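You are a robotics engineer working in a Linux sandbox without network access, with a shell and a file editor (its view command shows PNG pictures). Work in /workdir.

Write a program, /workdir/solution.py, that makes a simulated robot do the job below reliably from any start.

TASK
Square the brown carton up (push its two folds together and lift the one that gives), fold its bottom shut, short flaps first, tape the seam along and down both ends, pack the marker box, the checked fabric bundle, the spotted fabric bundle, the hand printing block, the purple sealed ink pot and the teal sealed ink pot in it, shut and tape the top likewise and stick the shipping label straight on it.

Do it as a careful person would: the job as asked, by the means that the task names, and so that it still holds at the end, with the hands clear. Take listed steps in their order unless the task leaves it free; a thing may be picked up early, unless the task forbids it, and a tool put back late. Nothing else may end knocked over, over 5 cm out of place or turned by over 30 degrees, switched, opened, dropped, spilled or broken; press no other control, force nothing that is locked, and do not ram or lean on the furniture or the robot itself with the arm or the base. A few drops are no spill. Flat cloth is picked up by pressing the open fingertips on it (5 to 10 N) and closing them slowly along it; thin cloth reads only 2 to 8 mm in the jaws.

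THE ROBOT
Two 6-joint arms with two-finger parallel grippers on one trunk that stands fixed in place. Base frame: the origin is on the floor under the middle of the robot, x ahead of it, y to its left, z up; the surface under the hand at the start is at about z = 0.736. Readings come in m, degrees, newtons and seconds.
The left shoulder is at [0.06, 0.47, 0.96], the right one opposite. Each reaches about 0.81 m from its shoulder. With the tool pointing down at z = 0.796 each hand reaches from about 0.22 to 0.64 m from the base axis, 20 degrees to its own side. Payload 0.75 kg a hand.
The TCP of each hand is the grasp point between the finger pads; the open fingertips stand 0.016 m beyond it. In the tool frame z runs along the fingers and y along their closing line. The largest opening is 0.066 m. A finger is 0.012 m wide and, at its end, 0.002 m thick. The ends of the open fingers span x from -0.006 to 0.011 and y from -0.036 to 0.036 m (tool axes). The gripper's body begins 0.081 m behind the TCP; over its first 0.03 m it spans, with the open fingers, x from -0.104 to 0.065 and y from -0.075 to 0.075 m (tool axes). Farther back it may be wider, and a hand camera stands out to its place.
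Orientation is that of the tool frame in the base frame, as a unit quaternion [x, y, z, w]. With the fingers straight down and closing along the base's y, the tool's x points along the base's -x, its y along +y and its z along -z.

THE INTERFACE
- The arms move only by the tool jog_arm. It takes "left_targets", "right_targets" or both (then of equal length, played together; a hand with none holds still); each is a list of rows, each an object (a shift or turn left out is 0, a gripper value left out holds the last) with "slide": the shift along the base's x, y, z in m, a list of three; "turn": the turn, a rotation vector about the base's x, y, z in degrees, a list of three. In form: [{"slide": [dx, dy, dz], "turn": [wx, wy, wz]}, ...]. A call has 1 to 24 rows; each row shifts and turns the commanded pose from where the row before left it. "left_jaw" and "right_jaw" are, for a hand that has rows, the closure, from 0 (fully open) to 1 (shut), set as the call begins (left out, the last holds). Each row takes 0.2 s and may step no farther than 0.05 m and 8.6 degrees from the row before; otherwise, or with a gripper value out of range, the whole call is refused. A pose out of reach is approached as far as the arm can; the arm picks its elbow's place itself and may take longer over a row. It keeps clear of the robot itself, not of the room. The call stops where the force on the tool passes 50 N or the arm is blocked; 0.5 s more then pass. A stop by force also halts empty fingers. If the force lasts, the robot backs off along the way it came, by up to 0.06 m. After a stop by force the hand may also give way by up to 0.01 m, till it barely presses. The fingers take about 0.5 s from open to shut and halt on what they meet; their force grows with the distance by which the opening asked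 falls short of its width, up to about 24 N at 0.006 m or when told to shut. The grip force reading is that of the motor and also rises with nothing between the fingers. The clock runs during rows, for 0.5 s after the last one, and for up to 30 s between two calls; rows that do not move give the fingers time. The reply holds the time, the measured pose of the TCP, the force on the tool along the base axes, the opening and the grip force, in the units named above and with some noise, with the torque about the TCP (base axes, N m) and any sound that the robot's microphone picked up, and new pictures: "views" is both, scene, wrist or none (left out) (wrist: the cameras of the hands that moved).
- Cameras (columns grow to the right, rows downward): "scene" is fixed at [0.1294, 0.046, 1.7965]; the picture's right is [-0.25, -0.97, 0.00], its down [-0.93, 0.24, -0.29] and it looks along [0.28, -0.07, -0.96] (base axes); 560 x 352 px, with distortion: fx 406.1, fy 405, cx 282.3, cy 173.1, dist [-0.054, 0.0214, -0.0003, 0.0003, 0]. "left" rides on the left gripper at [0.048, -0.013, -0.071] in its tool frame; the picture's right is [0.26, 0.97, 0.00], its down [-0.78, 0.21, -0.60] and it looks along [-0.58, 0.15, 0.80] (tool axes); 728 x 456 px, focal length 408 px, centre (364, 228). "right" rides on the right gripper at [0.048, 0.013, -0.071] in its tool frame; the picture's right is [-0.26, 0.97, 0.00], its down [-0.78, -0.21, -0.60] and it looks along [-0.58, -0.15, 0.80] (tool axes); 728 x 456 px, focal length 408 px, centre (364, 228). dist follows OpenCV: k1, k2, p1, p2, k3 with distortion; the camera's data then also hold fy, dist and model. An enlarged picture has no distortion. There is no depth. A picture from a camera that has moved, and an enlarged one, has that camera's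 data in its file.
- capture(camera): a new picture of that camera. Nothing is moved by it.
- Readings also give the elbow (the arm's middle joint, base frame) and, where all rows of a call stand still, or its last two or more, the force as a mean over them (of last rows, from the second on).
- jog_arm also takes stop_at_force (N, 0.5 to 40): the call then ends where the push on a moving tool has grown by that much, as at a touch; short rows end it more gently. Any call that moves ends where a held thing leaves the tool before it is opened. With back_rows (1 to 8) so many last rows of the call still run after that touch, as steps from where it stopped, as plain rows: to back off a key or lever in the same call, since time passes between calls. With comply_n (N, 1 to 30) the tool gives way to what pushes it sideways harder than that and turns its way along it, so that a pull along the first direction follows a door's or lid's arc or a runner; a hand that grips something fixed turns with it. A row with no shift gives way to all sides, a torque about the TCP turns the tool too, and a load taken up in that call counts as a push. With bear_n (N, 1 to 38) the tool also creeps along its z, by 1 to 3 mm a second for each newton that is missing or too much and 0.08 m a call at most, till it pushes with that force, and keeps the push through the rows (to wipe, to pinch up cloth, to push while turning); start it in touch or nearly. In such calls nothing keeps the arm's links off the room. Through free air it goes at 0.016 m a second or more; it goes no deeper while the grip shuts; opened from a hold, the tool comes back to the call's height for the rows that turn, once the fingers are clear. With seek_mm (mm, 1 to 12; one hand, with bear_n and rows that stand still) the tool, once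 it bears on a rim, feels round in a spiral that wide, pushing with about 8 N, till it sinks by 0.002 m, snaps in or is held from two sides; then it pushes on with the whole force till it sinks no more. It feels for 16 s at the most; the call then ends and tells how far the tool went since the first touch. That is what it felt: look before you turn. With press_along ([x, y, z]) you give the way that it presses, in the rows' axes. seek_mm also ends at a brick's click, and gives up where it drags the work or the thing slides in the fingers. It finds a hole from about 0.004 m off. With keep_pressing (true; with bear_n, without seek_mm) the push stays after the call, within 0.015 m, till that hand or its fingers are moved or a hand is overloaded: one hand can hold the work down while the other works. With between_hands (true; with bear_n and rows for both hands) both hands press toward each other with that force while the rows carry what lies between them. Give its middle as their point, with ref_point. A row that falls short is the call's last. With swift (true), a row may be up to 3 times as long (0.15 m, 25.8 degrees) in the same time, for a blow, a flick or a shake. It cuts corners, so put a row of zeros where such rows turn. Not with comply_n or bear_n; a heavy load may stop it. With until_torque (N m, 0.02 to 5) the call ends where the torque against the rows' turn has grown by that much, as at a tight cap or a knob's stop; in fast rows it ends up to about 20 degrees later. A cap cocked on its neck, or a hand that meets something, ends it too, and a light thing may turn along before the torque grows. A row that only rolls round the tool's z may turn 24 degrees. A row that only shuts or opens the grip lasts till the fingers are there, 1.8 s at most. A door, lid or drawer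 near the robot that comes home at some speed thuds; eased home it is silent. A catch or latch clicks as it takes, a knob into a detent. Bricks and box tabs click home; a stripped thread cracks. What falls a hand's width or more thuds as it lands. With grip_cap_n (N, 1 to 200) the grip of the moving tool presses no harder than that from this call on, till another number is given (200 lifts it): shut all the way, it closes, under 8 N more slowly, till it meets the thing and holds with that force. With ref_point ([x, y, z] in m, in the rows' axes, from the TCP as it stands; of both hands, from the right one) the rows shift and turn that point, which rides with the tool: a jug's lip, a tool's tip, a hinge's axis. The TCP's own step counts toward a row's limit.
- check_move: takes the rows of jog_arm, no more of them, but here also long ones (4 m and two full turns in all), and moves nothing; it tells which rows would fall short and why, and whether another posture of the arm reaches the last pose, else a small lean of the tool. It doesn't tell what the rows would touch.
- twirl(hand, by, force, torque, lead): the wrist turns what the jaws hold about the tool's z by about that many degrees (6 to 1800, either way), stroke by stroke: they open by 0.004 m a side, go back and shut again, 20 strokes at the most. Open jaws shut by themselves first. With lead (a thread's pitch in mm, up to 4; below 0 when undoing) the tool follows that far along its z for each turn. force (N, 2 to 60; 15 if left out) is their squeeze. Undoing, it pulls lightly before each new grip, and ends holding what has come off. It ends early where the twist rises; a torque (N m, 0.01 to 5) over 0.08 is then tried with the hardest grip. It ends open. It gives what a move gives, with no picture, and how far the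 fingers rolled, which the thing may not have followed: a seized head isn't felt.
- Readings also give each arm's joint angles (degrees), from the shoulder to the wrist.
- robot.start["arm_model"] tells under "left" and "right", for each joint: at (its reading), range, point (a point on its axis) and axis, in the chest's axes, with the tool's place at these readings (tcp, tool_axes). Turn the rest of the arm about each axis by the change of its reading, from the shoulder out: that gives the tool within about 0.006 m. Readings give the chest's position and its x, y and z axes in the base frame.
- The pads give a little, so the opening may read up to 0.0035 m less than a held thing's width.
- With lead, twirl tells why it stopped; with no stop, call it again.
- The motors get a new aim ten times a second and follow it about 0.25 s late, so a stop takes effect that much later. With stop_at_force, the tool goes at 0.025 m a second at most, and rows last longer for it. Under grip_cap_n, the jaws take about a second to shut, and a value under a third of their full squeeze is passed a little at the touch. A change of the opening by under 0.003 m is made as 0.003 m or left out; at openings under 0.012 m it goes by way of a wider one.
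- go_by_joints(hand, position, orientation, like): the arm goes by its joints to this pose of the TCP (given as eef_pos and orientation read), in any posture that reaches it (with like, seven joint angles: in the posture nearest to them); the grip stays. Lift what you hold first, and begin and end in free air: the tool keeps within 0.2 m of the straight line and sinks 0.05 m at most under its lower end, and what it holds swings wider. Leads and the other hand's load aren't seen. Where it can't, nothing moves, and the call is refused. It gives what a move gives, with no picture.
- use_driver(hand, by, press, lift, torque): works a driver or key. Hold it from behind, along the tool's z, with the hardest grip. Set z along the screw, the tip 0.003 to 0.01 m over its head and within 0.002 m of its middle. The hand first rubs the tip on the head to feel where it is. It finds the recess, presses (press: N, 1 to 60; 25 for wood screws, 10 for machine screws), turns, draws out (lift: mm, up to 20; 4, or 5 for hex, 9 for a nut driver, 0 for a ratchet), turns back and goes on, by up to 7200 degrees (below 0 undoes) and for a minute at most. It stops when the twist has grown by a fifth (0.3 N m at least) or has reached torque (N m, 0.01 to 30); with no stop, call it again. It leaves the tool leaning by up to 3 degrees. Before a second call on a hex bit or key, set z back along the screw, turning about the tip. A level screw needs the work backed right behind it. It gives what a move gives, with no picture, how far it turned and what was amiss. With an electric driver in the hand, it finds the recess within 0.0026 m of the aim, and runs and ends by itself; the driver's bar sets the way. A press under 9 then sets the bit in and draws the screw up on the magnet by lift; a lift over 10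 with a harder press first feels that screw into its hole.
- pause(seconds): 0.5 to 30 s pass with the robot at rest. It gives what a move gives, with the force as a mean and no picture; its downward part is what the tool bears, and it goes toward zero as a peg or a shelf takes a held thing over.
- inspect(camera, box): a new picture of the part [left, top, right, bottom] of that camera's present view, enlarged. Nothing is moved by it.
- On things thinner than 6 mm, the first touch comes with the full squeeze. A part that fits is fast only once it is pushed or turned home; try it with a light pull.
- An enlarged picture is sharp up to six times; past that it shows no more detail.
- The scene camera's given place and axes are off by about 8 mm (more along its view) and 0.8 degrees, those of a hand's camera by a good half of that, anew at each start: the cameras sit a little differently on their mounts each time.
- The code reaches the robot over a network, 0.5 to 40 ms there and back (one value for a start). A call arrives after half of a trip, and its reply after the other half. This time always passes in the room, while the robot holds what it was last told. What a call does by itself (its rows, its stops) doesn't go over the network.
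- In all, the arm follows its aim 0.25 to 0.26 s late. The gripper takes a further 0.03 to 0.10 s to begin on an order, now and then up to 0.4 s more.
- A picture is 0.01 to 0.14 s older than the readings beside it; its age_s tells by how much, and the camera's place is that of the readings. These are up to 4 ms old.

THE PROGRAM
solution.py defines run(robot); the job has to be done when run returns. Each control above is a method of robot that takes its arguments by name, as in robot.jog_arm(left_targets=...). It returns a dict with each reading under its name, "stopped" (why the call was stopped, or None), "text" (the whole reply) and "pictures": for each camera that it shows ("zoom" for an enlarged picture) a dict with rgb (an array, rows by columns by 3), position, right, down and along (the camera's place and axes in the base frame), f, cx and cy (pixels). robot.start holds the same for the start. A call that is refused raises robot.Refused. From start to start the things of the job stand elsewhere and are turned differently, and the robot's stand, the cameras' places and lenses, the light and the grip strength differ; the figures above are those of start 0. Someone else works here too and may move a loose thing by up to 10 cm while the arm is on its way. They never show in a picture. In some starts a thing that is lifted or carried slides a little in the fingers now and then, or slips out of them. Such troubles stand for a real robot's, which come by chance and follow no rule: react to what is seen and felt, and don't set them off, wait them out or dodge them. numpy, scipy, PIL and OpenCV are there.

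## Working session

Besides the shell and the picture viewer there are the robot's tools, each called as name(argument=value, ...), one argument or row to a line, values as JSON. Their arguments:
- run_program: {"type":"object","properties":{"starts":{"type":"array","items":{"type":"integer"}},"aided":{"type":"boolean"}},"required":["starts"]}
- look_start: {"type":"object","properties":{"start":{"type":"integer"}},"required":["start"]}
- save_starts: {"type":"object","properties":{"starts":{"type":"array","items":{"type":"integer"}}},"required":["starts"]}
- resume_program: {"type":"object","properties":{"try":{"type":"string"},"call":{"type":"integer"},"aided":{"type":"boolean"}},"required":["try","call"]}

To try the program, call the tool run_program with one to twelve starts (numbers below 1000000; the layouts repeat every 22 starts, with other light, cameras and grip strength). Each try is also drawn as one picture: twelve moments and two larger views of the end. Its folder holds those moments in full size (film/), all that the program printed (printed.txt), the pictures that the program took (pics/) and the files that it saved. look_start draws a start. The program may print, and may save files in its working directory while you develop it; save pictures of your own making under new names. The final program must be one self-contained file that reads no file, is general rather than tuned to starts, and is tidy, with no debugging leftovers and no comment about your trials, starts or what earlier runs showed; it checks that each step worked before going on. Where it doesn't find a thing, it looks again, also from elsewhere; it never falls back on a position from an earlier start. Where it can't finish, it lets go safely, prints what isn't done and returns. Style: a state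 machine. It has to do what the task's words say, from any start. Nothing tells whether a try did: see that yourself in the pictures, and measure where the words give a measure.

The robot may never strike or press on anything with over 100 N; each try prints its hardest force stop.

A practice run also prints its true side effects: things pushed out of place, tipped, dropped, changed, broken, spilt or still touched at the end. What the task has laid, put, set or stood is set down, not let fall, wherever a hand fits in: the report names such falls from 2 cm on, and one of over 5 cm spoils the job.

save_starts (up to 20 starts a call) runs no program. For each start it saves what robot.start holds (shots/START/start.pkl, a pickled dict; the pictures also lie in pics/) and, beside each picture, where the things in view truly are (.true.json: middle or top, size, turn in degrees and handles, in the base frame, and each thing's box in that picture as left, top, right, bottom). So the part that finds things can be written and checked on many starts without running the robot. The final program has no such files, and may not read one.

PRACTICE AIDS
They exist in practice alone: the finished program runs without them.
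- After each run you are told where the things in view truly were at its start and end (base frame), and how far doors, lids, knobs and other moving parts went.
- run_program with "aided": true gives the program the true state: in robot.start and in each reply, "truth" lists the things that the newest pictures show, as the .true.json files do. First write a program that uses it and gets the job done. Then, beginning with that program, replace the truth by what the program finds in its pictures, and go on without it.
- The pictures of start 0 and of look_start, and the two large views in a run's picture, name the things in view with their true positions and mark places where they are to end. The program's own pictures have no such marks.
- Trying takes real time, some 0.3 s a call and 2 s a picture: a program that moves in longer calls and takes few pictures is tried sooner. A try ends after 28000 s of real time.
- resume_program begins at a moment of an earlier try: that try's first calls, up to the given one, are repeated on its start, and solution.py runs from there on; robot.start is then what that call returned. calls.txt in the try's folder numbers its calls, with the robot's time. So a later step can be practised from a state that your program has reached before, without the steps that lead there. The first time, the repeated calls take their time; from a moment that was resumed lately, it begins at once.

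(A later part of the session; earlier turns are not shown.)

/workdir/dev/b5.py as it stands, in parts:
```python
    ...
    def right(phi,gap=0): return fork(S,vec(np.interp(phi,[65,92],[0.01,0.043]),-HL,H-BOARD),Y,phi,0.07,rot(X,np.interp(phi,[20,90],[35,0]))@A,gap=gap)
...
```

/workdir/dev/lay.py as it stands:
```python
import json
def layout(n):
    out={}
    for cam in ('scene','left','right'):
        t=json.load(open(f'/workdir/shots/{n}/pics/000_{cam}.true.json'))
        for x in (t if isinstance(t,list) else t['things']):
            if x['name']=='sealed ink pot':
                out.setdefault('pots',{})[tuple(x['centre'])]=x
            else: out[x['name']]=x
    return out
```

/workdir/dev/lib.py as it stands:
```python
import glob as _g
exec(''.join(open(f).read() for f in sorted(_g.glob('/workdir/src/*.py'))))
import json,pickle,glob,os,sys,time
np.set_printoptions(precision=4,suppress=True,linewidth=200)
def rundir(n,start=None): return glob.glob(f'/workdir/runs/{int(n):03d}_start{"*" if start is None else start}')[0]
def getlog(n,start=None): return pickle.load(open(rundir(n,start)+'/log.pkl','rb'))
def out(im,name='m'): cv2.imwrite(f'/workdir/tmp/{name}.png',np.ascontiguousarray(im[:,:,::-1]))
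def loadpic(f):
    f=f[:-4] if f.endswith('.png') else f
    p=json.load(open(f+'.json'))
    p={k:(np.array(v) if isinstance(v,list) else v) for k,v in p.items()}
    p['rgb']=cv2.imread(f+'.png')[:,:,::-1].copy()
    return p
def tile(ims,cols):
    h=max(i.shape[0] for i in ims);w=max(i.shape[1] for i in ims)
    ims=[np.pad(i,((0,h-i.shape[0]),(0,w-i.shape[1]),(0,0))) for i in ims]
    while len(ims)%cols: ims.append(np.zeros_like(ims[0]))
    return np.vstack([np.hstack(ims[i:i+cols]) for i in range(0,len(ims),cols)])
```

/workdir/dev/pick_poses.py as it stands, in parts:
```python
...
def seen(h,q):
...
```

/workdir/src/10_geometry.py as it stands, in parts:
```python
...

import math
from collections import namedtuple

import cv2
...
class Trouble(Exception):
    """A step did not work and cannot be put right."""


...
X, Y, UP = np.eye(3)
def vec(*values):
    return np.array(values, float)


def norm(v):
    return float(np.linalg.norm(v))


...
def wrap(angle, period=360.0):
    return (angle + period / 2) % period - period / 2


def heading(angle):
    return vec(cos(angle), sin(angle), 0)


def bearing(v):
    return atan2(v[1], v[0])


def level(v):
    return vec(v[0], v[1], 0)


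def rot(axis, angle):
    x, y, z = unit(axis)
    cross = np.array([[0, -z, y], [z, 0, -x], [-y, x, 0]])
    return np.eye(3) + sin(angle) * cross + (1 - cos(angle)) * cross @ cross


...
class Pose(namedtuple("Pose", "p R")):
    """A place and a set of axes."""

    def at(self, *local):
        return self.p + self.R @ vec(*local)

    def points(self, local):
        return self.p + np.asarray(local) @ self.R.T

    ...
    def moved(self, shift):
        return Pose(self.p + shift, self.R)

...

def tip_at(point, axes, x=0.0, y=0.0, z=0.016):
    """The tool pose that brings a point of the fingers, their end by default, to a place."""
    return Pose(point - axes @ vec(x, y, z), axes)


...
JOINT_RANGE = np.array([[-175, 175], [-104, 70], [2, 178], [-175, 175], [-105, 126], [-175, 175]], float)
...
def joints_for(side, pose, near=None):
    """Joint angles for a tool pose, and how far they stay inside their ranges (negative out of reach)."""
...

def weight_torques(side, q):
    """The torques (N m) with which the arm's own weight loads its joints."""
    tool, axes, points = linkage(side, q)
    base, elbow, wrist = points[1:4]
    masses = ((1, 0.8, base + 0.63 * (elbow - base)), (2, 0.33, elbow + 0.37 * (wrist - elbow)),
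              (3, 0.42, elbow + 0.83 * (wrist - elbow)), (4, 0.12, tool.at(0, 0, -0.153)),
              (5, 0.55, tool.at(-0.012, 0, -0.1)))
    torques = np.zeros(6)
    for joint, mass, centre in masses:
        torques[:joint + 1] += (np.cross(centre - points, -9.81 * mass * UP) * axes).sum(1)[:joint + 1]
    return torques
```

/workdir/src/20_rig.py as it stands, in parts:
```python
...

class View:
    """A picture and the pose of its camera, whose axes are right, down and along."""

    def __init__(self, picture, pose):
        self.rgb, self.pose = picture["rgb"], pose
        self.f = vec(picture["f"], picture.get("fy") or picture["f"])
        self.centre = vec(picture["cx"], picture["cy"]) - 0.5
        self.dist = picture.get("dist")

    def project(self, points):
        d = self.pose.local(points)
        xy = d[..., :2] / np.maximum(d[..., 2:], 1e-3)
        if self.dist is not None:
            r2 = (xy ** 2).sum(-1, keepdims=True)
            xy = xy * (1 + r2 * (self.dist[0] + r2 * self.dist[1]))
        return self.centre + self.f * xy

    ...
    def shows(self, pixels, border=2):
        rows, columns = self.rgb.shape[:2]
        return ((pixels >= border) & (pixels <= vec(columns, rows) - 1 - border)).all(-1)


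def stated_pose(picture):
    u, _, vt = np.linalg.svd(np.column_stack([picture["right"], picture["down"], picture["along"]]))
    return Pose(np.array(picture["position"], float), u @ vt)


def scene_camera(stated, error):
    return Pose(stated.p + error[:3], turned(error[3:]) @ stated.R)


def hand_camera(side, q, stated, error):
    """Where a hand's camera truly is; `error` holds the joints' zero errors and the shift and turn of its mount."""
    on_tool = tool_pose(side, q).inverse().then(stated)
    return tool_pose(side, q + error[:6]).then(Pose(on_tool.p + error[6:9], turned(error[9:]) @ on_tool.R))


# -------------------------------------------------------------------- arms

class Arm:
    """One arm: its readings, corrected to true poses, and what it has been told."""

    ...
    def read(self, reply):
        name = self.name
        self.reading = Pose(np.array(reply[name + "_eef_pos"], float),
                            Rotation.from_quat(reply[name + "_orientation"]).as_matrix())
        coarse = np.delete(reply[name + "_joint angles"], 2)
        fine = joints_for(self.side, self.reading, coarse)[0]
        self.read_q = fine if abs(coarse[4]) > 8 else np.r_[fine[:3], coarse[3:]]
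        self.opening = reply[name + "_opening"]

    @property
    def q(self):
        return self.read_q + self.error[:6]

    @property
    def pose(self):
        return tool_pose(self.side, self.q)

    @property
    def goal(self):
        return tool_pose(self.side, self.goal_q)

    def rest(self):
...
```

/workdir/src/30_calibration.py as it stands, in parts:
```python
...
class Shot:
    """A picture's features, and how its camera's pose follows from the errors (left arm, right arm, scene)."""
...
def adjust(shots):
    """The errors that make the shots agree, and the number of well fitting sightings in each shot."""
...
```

View /workdir/tmp/m.png

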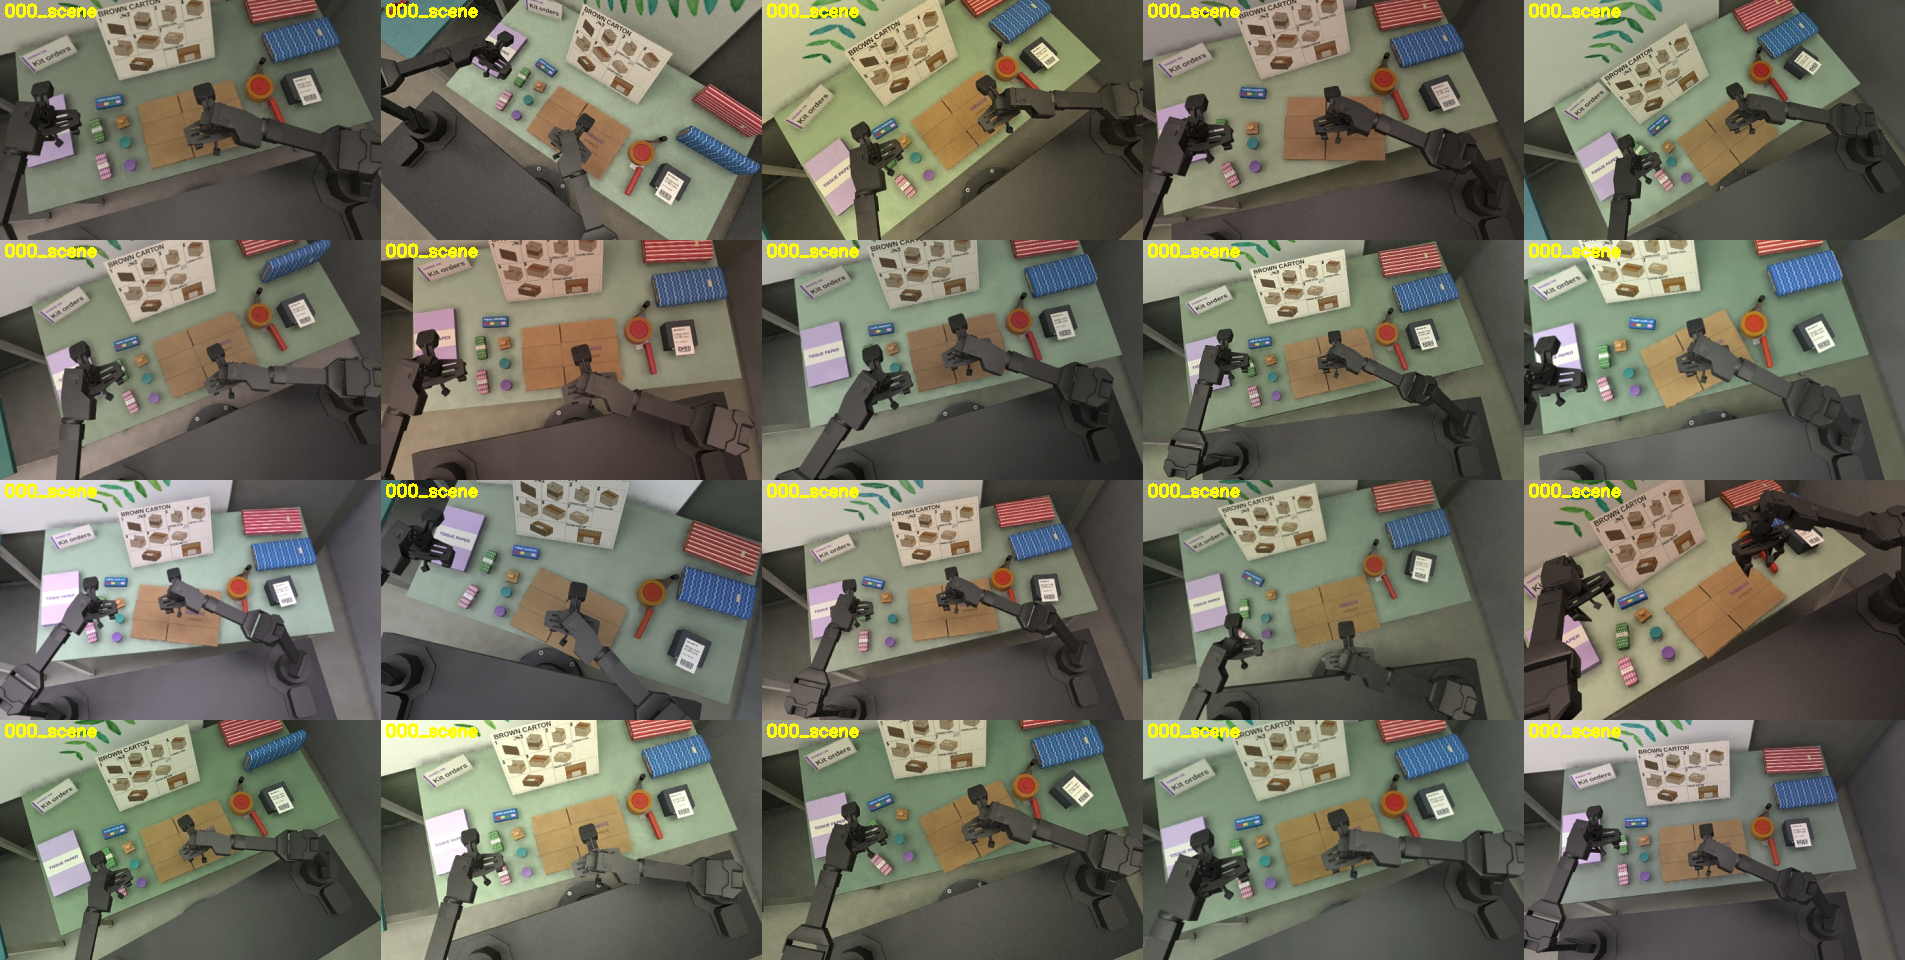

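```bash
cd /workdir; cp -r src src_old; python3 - <<'E'
import re
p='src/10_geometry.py'; s=open(p).read()
s=s.replace('''import math
from collections import namedtuple
''','''import itertools
import math
from collections import Counter, namedtuple
from functools import cached_property
''')
s=s.replace('''    """A step did not work and cannot be put right."""
''','''    """A step did not work."""
''')
s=s.replace('''def tip_at(point, axes, x=0.0, y=0.0, z=0.016):
    """The tool pose that brings a point of the fingers, their end by default, to a place."""
    return Pose(point - axes @ vec(x, y, z), axes)
''','''def placed(x, y, z, yaw):
    return Pose(vec(x, y, z), rot(UP, yaw))


TIP = vec(0.0025, 0, 0.016)


def tip_at(point, axes, aside=0.0):
    """The tool pose that brings the fingers' end to a place; `aside` picks a point on their closing line."""
    return Pose(point - axes @ (TIP + aside * Y), axes)
''')
s=s.replace('''    def at(self, *local):''','''    @property
    def yaw(self):
        return bearing(self.R[:, 0])

    def at(self, *local):''')
s=s.replace('''def weight_torques''','''def posture(side, pose, bend=1):
    """Joint angles for a tool pose, with the wrist bent down (1) or up (-1)."""
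    q, margin = joints_for(side, pose)
    if bend < 0:
        q = wrap(q * vec(1, 1, 1, 1, -1, 1) + vec(0, 0, 0, 180, 0, 180))
    return q


def ease(q):
    """How far a posture stays from the joints' ends, from a stretched elbow and from a straight wrist."""
    return float(min((q - JOINT_RANGE[:, 0]).min() - 8, (JOINT_RANGE[:, 1] - q).min() - 8, q[2] - 42, abs(q[4]) - 12))


def weight_torques''').replace("    q, margin = joints_for(side, pose)\n    if bend","    q = joints_for(side, pose)[0]\n    if bend")
open(p,'w').write(s)
E
cat > src/40_sight.py <<'E'


# ------------------------------------------------------------------- sight
# A thing is a list of convex pieces and a set of colours. It is found by moving its outline about until that
# covers as much of its colours, and as little of the table, as it can.

def brick(low, high):
    return np.array(list(itertools.product(*zip(low, high))), float)


def drum(x, y, radius, low, high):
    return np.array([vec(x, y, z) + radius * heading(a) for a in range(0, 360, 15) for z in (low, high)])


def outline(view, pieces):
    mask = np.zeros(view.rgb.shape[:2], np.uint8)
    for piece in pieces:
        corners = np.int32(np.clip(view.project(piece), -4000, 4000) * 16)
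        cv2.fillConvexPoly(mask, cv2.convexHull(corners), 1, shift=4)
    return mask


def fit(views, colours, shape, guess, steps, stiffness=0.0):
    """The numbers, near a guess, for which `shape` gives the pieces that fit the views best."""
    evidence = [np.float32(view.painted(*colours)) - np.float32(view.painted("table")) for view in views]
    guess, steps = vec(*guess), vec(*steps)

    def misfit(change):
        pieces = shape(*(guess + change * steps))
        covered = sum(float(np.vdot(e, outline(view, pieces))) for view, e in zip(views, evidence))
        return stiffness * change @ change - covered

    change = np.zeros(len(guess))
    for size in (1, -0.6, 0.25):
        simplex = np.vstack([change, change + size * np.eye(len(guess))])
        change = optimize.minimize(misfit, change, method="Nelder-Mead",
                                   options={"initial_simplex": simplex, "xatol": 0.02, "fatol": 5}).x
    return guess + change * steps


def agreement(views, colours, pieces):
    """The shares of a thing's outline that show its colours and that show the bare table."""
    masks = [outline(view, pieces) > 0 for view in views]
    area = max(sum(mask.sum() for mask in masks), 1)
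    return [sum(view.painted(*names)[mask].sum() for view, mask in zip(views, masks)) / area
            for names in (colours, ("table",))]


def blobs(view, colours, height, size, count=4):
    """The places at a height where patches of these colours and of about this size show, the clearest first."""
    cell = size / 12
    grid = np.stack(np.meshgrid(np.arange(0.1, 0.95, cell), np.arange(-0.85, 0.85, cell), [height]), -1)[:, :, 0]
    columns, rows = np.float32(view.project(grid)).transpose(2, 0, 1)
    plan = cv2.remap(np.float32(view.painted(*colours)), columns, rows, cv2.INTER_LINEAR)
    patch = cv2.GaussianBlur(plan, (0, 0), 3.5) - cv2.GaussianBlur(plan, (0, 0), 8)
    peaks = (patch == cv2.dilate(patch, np.ones((9, 9)))) & (patch > 0.08)
    return grid[peaks][np.argsort(-patch[peaks])[:count]]


def table_tint(views, height):
    """How the table's top looks to a camera: it is the least red of the large things there."""
    grid = np.array([(x, y, height) for x in np.arange(0.36, 0.8, 0.01) for y in np.arange(-0.65, 0.5, 0.01)])
    samples = []
    for view in views:
        pixels = view.project(grid)
        columns, rows = np.int32(pixels[view.shows(pixels)]).T
        samples.append(view.shades[rows, columns])
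    samples = np.vstack(samples)
    samples = samples[samples[:, 2] > np.percentile(samples[:, 2], 75) - 0.6]
    tint = np.median(samples[samples[:, 0] < np.percentile(samples[:, 0], 35)], axis=0)
    for _ in range(5):
        tint = np.median(samples[np.linalg.norm(samples[:, :2] - tint[:2], axis=1) < 0.06], axis=0)
    return tint


def table_edge(view, height):
    """The near edge of the table, as a pose on it whose x points across the table."""
    grid = np.stack(np.meshgrid(np.arange(0.1, 0.55, 0.003), np.arange(-0.55, 0.55, 0.01), [0]), -1)[:, :, 0]
    top, options = np.float32(view.painted("table")), []
    for yaw in np.arange(-20, 20, 0.5):
        columns, rows = np.float32(view.project(placed(0, 0, height, yaw).points(grid))).transpose(2, 0, 1)
        share = cv2.remap(top, columns, rows, cv2.INTER_LINEAR).mean(0)
        rise = np.convolve(share, [1, 1, 1, 1, 0, -1, -1, -1, -1], "valid")
        options.append((rise.max(), grid[0, rise.argmax() + 4, 0], yaw))
    _, distance, yaw = max(options)
    return Pose(distance * heading(yaw) + height * UP, rot(UP, yaw))


class Thing:
    """A loose thing. Its pieces are given about its foot, with x along it; `pose` is where it was last seen."""

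    def __init__(self, name, colours, pieces, patch, period, patch_at=(0, 0)):
        self.name, self.colours, self.pieces = name, colours, pieces
        self.patch, self.patch_at, self.period = patch, vec(*patch_at, 0), period
        self.low, self.high = np.vstack(pieces).min(0), np.vstack(pieces).max(0)
        self.pose = None

    def at(self, pose):
        return [pose.points(piece) for piece in self.pieces]

    def likeness(self, views, pose):
        """Near 1 where the outline is full of the thing's colours and they end there."""
        own, bare = agreement(views, self.colours, self.at(pose))
        inner = sum(view.painted(*self.colours)[outline(view, self.at(pose)) > 0].sum() for view in views)
        wide = [np.vstack([piece + 0.015 * heading(a) for a in range(0, 360, 60)]) for piece in self.at(pose)]
        outer = sum(view.painted(*self.colours)[outline(view, wide) > 0].sum() for view in views)
        return min(1.0, own / 0.4) * inner / max(outer, 1) - 2 * bare

    def refine(self, views, pose):
        x, y, yaw = fit(views, self.colours, lambda x, y, yaw: self.at(placed(x, y, pose.p[2], yaw)),
                        (*pose.p[:2], pose.yaw), (0.008, 0.008, 10))
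        return placed(x, y, pose.p[2], wrap(yaw, self.period))

    def search(self, view, height, near=None):
        """The pose, with its foot at a height, where the view shows the thing, or None."""
        options = []
        for spot in blobs(view, self.colours, height + self.high[2], self.patch, 8):
            if near is None or norm(level(spot - near)) < 0.25:
                turns = [placed(*spot[:2], height, yaw) for yaw in range(0, self.period, 15)]
                turns = [pose.moved(-pose.R @ self.patch_at) for pose in turns]
                options.append(max(turns, key=lambda pose: np.subtract(*agreement([view], self.colours, self.at(pose)))))
        options = sorted(options, key=lambda pose: -self.likeness([view], pose))[:3]
        best = max((self.refine([view], pose) for pose in options), key=lambda pose: self.likeness([view], pose), default=None)
        return best if best and self.likeness([view], best) > 0.55 else None
E
python3 - <<'E'
p='/workdir/src/20_rig.py'; s=open(p).read()
s=s.replace('''class View:
    """A picture and the pose of its camera, whose axes are right, down and along."""

    def __init__(self, picture, pose):
        self.rgb, self.pose = picture["rgb"], pose
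''','''# Colours are log(red / green) and log(blue / green), less the same of the table's top.
PALETTE = {"table": (0, 0), "grey": (0.13, 0.1), "card": (0.34, -0.2), "tape": (0.55, -0.8), "red": (1.1, 0),
           "blue": (-0.47, 0.58), "teal": (-0.5, 0.16), "purple": (0.38, 0.62), "pink": (0.42, 0.25),
           "green": (-0.3, -0.3), "lilac": (0.22, 0.35)}


class View:
    """A picture, the pose of its camera (axes: right, down, along) and how the table looks to that camera."""

    def __init__(self, picture, pose, tint=None):
        self.rgb, self.pose, self.tint = picture["rgb"], pose, tint
''')
s=s.replace('''.all(-1)


def stated_pose''','''.all(-1)

    @cached_property
    def shades(self):
        """Each pixel's two colour numbers and its log brightness."""
        red, green, blue = cv2.split(np.log(cv2.GaussianBlur(np.float32(self.rgb), (0, 0), 0.8) + 4))
        return np.dstack([red - green, blue - green, green])

    @cached_property
    def colours(self):
        shades = self.shades - self.tint
        nearest = np.argmin([((shades[..., :2] - colour) ** 2).sum(-1) for colour in PALETTE.values()], axis=0)
        colours = {name: nearest == index for index, name in enumerate(PALETTE)}
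        colours["table"] &= shades[..., 2] > -0.8
        colours["white"] = colours["grey"] & (shades[..., 2] > 0)
        return colours

    def painted(self, *names):
        return np.any([self.colours[name] for name in names], axis=0)


def stated_pose''')
open(p,'w').write(s)
E
cat > src/45_things.py <<'E'


def goods():
    return [
        Thing("marker box", ("blue",), [brick((-0.055, -0.0225, 0), (0.055, 0.0225, 0.02))], 0.07, 180),
        Thing("checked fabric bundle", ("pink",), [brick((-0.049, -0.02, 0.005), (0.049, 0.02, 0.028))], 0.08, 180),
        Thing("spotted fabric bundle", ("green",), [brick((-0.049, -0.02, 0.005), (0.049, 0.02, 0.028))], 0.08, 180),
        Thing("hand printing block", ("card",), [brick((-0.024, -0.024, 0.003), (0.024, 0.024, 0.02)), drum(0, 0, 0.011, 0.02, 0.043)], 0.05, 90),
        Thing("purple ink pot", ("purple",), [drum(0, 0, 0.022, 0.03, 0.041)], 0.045, 15),
        Thing("teal ink pot", ("teal",), [drum(0, 0, 0.022, 0.03, 0.041)], 0.045, 15)]


def tape_gun():
    return Thing("tape gun", ("red", "tape"), [drum(-0.1045, 0.059, 0.054, -0.024, 0.024),
                                               brick((-0.294, 0.023, -0.012), (-0.165, 0.045, 0.012))], 0.11, 360, (-0.1045, 0.059))


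def shipping_label():
    return Thing("shipping label", ("white",), [brick((-0.057, -0.038, 0), (0.057, 0.038, 0))], 0.09, 180)
E
cat > dev/p1.py <<'E'
exec(open('/workdir/dev/lib.py').read());exec(open('/workdir/dev/lay.py').read())
COL=dict(table=(120,150,120),grey=(60,60,60),card=(170,120,70),tape=(255,160,0),red=(255,0,0),blue=(0,0,255),teal=(0,200,200),purple=(150,0,220),pink=(255,130,180),green=(0,200,0),lilac=(200,180,255),white=(255,255,255))
def labels(v):
    im=np.zeros_like(v.rgb)
    for k,c in COL.items(): im[v.colours[k]]=c
    return im
def draw(v,pieces,im=None,col=(255,255,0)):
    im=v.rgb.copy() if im is None else im
    cs,_=cv2.findContours(outline(v,pieces),cv2.RETR_LIST,cv2.CHAIN_APPROX_NONE); cv2.drawContours(im,cs,-1,col,1); return im
E
cat > tmp/a.py <<'E'
exec(open('/workdir/dev/p1.py').read())
ims=[]
for n in (1,2,3,4):
    d=rundir(63,n); err=pickle.load(open(d+'/errors.pkl','rb')); log=getlog(63,n); l=layout(n); table=l['brown carton']['foot_top_z'][0]
    pic=loadpic(d+'/pics/000_scene.png'); v=View(pic,scene_camera(stated_pose(pic),err[24:])); tint=v.tint=table_tint([v],0.737)
    e=table_edge(v,table); print(n,tint,e.p,e.yaw)
    ims.append(draw(v,[e.points(brick((0,-.7,0),(.5,.7,0)))],labels(v)))
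    def zoom(k,name):
        p=dict(log[k-1]['pics']['zoom']); p['rgb']=cv2.imread(f'{d}/s{k:03d}_{name}.png')[:,:,::-1].copy(); return View(p,scene_camera(stated_pose(p),err[24:]),tint)
    z=zoom(43,'items'); im=labels(z)
    for g in goods():
        t0=time.time(); P=g.search(z,table)
        if P is None: print(g.name,'none'); continue
        t=l.get(g.name) or min(l['pots'].values(),key=lambda x:norm(x['centre']-P.p))
        print(g.name,np.round((P.p-t['centre'])[:2]*1000,1),round(wrap(P.yaw-t['yaw'],90),1),round(g.likeness([z],P),2),np.round(agreement([z],g.colours,g.at(P)),2),round(time.time()-t0,1)); draw(z,g.at(P),im)
    ims.append(im)
    z=zoom(44,'gun'); im=labels(z); T={x['name']:x for x in log[43]['r']['truth']}
    g=tape_gun(); P=g.search(z,table+0.029); t=T['red tape gun']; print('gun',np.round((P.at(-0.1415,0.0505,0)-t['centre'])*1000,1),round(P.yaw-t['yaw'],1),g.likeness([z],P)); draw(z,g.at(P),im)
    g=shipping_label(); P=g.search(z,table+0.075); t=T['shipping label']; print('label',np.round((P.p-t['centre'])*1000,1),round(P.yaw-t['yaw']-90,1),g.likeness([z],P)); draw(z,g.at(P),im)
    ims.append(im)
out(tile(ims,3))
E
python3 tmp/a.py
```

```text
1 [-0.0688 -0.168   5.122 ] [0.2761 0.0217 0.734 ] 4.5
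marker box [-0.4  0.1] -0.1 0.87 [0.58 0.06] 0.0
checked fabric bundle [-0.2 -0. ] -0.4 0.96 [0.66 0.02] 0.0
spotted fabric bundle [ 0.1 -1.3] -1.1 0.55 [0.6  0.22] 0.0
hand printing block [332.4 -99.9] 10.3 0.84 [0.34 0.  ] 0.1
purple ink pot [0.4 0.5] -22.0 1.0 [0.81 0.  ] 0.0
teal ink pot [ 0.7 -1.2] -23.1 0.89 [0.9  0.05] 0.0Traceback (most recent call last):
  File "/workdir/tmp/a.py", line 18, in <module>
    g=tape_gun(); P=g.search(z,table+0.029); t=T['red tape gun']; print('gun',np.round((P.at(-0.1415,0.0505,0)-t['centre'])*1000,1),round(P.yaw-t['yaw'],1),g.likeness([z],P)); draw(z,g.at(P),im)
                                               ~^^^^^^^^^^^^^^^^
KeyError: 'red tape gun'
```

View /workdir/tmp/m.png

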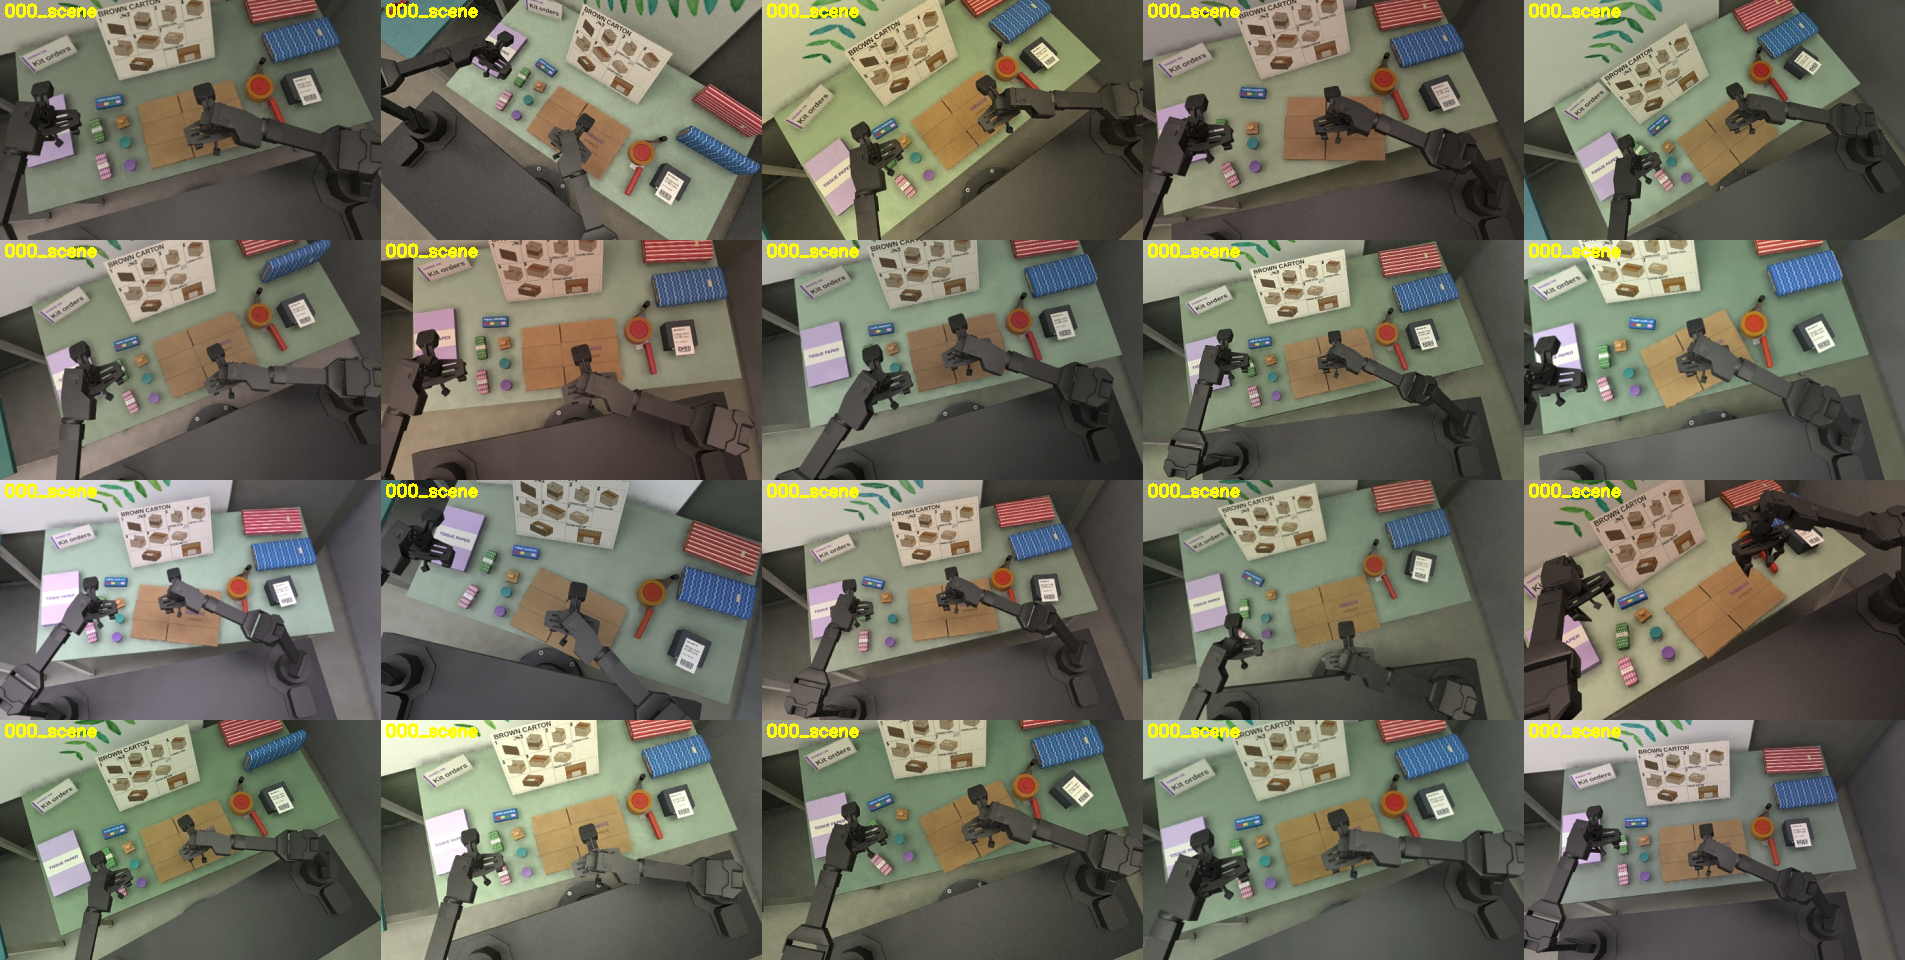

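```bash
cd /workdir; python3 - <<'E'
p='/workdir/src/40_sight.py'; s=open(p).read()
a=s.index('def agreement'); b=s.index('def blobs')
s=s[:a]+'''def share(view, colours, region):
    """How much of a region of a view shows these colours."""
    return float(view.painted(*colours)[region > 0].sum() / max(np.count_nonzero(region), 1))


'''+s[b:]
a=s.index('    def likeness'); 
s=s[:a]+'''    def likeness(self, view, pose):
        """Near 1 where the outline is full of the thing's colours, and neither they nor paper lie round it."""
        inside = outline(view, self.at(pose))
        wide = [np.vstack([piece + 0.018 * heading(a) for a in range(0, 360, 60)]) for piece in self.at(pose)]
        own = share(view, self.colours, inside)
        return min(2 * own, 0.8 + 0.2 * own) - 1.5 * share(view, (*self.colours, "white"), outline(view, wide) > inside)

    def refine(self, views, pose):
        x, y, yaw = fit(views, self.colours, lambda x, y, yaw: self.at(placed(x, y, pose.p[2], yaw)),
                        (*pose.p[:2], pose.yaw), (0.008, 0.008, 10))
        return placed(x, y, pose.p[2], wrap(yaw, self.period))

    def search(self, view, height, near=None):
        """The pose, with its origin at a height, where the view shows the thing, or None."""
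        options = []
        for spot in blobs(view, self.colours, height + self.high[2], self.patch):
            if near is None or norm(level(spot - near)) < 0.3:
                turns = [placed(*spot[:2], height, yaw) for yaw in range(0, self.period, 15)]
                turns = [pose.moved(-pose.R @ self.patch_at) for pose in turns]
                pose = max(turns, key=lambda pose: share(view, self.colours, outline(view, self.at(pose))))
                options.append(self.refine([view], pose))
        best = max(options, key=lambda pose: self.likeness(view, pose), default=None)
        return best if best and self.likeness(view, best) > 0.4 else None
'''
s=s.replace("size, count=4)","size, count=8)")
open(p,'w').write(s)
E
sed -i "s/g.likeness(\[z\],P)/g.likeness(z,P)/g; s/np.round(agreement(\[z\],g.colours,g.at(P)),2),//; s/T={x\['name'\]:x for x in log\[43\]\['r'\]\['truth'\]}/T={x['name']:x for e in log[:44] for x in e['r'].get('truth') or []}/" tmp/a.py; python3 tmp/a.py
```

```text
1 [-0.0688 -0.168   5.122 ] [0.2761 0.0217 0.734 ] 4.5
marker box [-0.4  0.1] -0.1 0.92 0.0
checked fabric bundle [0.2 0.1] -1.3 0.93 0.0
spotted fabric bundle [ 1.  -0.9] 0.5 0.91 0.0
hand printing block [ 0.4 -1.2] -0.6 0.98 0.1
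purple ink pot [0.4 0.5] -22.0 0.96 0.0
teal ink pot [ 0.7 -1.2] -23.1 0.98 0.0
gun [-0.1  0.2  0. ] -0.2 0.9591226165692969
label [-0.5  0.3 -0. ] -0.4 0.9363685636856369
2 [-0.0644 -0.3653  5.0929] [0.2885 0.0176 0.734 ] 3.5000000000000004
marker box [3.4 3.7] 2.0 0.93 0.0
checked fabric bundle [2.3 1.2] 0.8 0.94 0.0
spotted fabric bundle [2.9 2.4] 0.9 0.92 0.0
hand printing block [3.8 2.1] 0.9 0.99 0.1
purple ink pot [2.9 1.3] -19.9 0.97 0.0
teal ink pot [3.8 1.5] -22.9 0.99 0.0
gun [8.  0.8 0. ] 1.4 0.9421196592223788
label [10.7  1.  -0. ] 0.5 0.9463505346350535
3 [-0.0093 -0.2123  4.918 ] [ 0.187  -0.0016  0.741 ] -0.5
marker box [ 4.9 -3.2] -1.8 0.92 0.0
checked fabric bundle [ 3.3 -1.3] -0.9 0.93 0.0
spotted fabric bundle [ 5.7 -2.7] -0.4 0.92 0.0
hand printing block [ 3.1 -1.2] 1.3 0.98 0.1
purple ink pot [ 3.6 -1.2] -35.5 0.97 0.0
teal ink pot [ 3.6 -3. ] -12.2 0.99 0.0
gun [-0.8 -1.2  0. ] -0.2 0.9618527529475069
label [-2.5  1.8  0. ] -1.5 0.9372531617483915
4 [-0.1172 -0.2047  5.0344] [0.2429 0.0234 0.731 ] 5.5
marker box [-4.1 -0.1] 1.2 0.92 0.0
checked fabric bundle [-4.4  0.5] 0.0 0.95 0.0
spotted fabric bundle [-3.1  0.2] 0.3 0.93 0.0
hand printing block [-3.4 -0.5] 1.7 0.99 0.1
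purple ink pot [-2.9 -0. ] -25.6 0.97 0.0
teal ink pot [-3.2 -0.1] -5.6 0.99 0.0
gun [-4.   1.6  0. ] 0.1 0.972152077981939
label [-4.   3.4 -1. ] 0.3 0.9441968777270161
```

```bash
cd /workdir; cat >> dev/p1.py <<'E'
class FakeArm:
    def __init__(s,side,q): s.side,s.read_q=side,q
def load_shots(d): return [Shot(p,FakeArm(side,q) if side else None) for p,side,q in pickle.load(open(d+'/shots.pkl','rb'))]
E
cat > tmp/b.py <<'E'
exec(open('/workdir/dev/p1.py').read())
for n in (1,2,3,4):
    d=rundir(63,n); err=pickle.load(open(d+'/errors.pkl','rb')); log=getlog(63,n); l=layout(n); table=l['brown carton']['foot_top_z'][0]
    T={x['name']:x for e in log[:44] for x in e['r'].get('truth') or []}
    shots=load_shots(d); print(n,err[24:]*vec(1e3,1e3,1e3,1,1,1), adjust(shots)[1][-8:])
    for side in (1,-1,0):
        vs=[s.view(err) for s in shots if s.side==side]; tint=table_tint(vs,table)
        for v in vs: v.tint=tint
        o=[]
        for g,t,z,off in ((goods()[0],T['marker box'],table,0),(goods()[1],T['checked fabric bundle'],table,90),(tape_gun(),T['red tape gun'],table+0.029,0),(shipping_label(),T['shipping label'],table+0.075,90)):
            P0=placed(*t['centre'][:2],z,t['yaw']+off); m=vec(-0.1415,0.0505,0)*(g.name=='tape gun'); P0=P0.moved(-P0.R@m)
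            use=[v for v in vs if v.shows(v.project(np.vstack(g.at(P0)))).all() and g.likeness(v,P0)>0.5]
            if use: P=g.refine(use,P0); o.append(f"{g.name[:6]} {len(use)} {np.round((P.at(*m)-P0.at(*m))[:2]*1000,1)}")
        print('  ',side,tint.round(2),*o)
E
python3 tmp/b.py
```

```text
1 [ 4.5137 -3.287   5.7821  0.2872  0.5954 -0.5914] [83 54 55 33 58 13 15 30]
   1 [-0.03 -0.13  5.01] marker 8 [0.3 0.7] checke 1 [0.2 1.2] tape g 1 [-0.6 -1.3] shippi 1 [-1.  -3.6]
   -1 [-0.08 -0.19  5.11] marker 4 [ 0.1 -0.2] checke 1 [1.5 2.3] tape g 2 [0.1 0.1] shippi 3 [-1.7  1.6]
   0 [-0.07 -0.17  4.93] marker 1 [ 0.2 -0.4] checke 1 [0.8 0.3] shippi 1 [-1.2  0.1]
2 [  5.2364  -9.1217 -16.0971  -0.7883  -0.2133   0.3957] [91 44 48 32 61  8  0 37]
   1 [-0.04 -0.34  5.18] marker 8 [4.6 2.9] checke 1 [2.2 0.9] tape g 1 [7.3 0.7] shippi 1 [12.2  6.3]
   -1 [-0.03 -0.28  4.94] marker 5 [4.3 3.7] checke 1 [3.4 0.4] tape g 2 [10.9  1.8] shippi 1 [11.4 -1.3]
   0 [-0.07 -0.37  4.93] marker 1 [3.3 3.8] checke 1 [2.1 1. ] shippi 1 [10.7  1. ]
3 [-9.9668  0.1241  2.0166  0.1264  0.0665 -0.1261] [55 47 29  0 62 15  0 29]
   1 [-0.11 -0.25  4.93] marker 7 [ 4.9 -3.5] checke 2 [ 4.4 -1.8] tape g 2 [-1.3 -4.2] shippi 2 [0.4 1.2]
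   -1 [-0.05 -0.3   5.01] marker 4 [ 5.6 -3.2] tape g 4 [-0.  -1.2] shippi 2 [-4.   1.2]
   0 [-0.01 -0.22  4.74] checke 1 [ 4.2 -1.6] shippi 1 [-2.7  1.3]
4 [ 7.3463 -8.599  -4.1919 -0.0239 -0.6208  0.3377] [108  14  40  24  60  16   0  61]
   1 [-0.11 -0.08  5.05] marker 8 [-3.2 -0.8] checke 1 [-3.4 -0.3] tape g 2 [-5.2  1.8] shippi 2 [-3.8  2.2]
   -1 [-0.14 -0.1   5.07] marker 5 [-3.3 -0.4] checke 1 [-3.6  2.8] tape g 2 [-4.2  2.1] shippi 2 [-5.4  4.5]
   0 [-0.12 -0.21  4.88] marker 1 [-4.1 -0.1]
```

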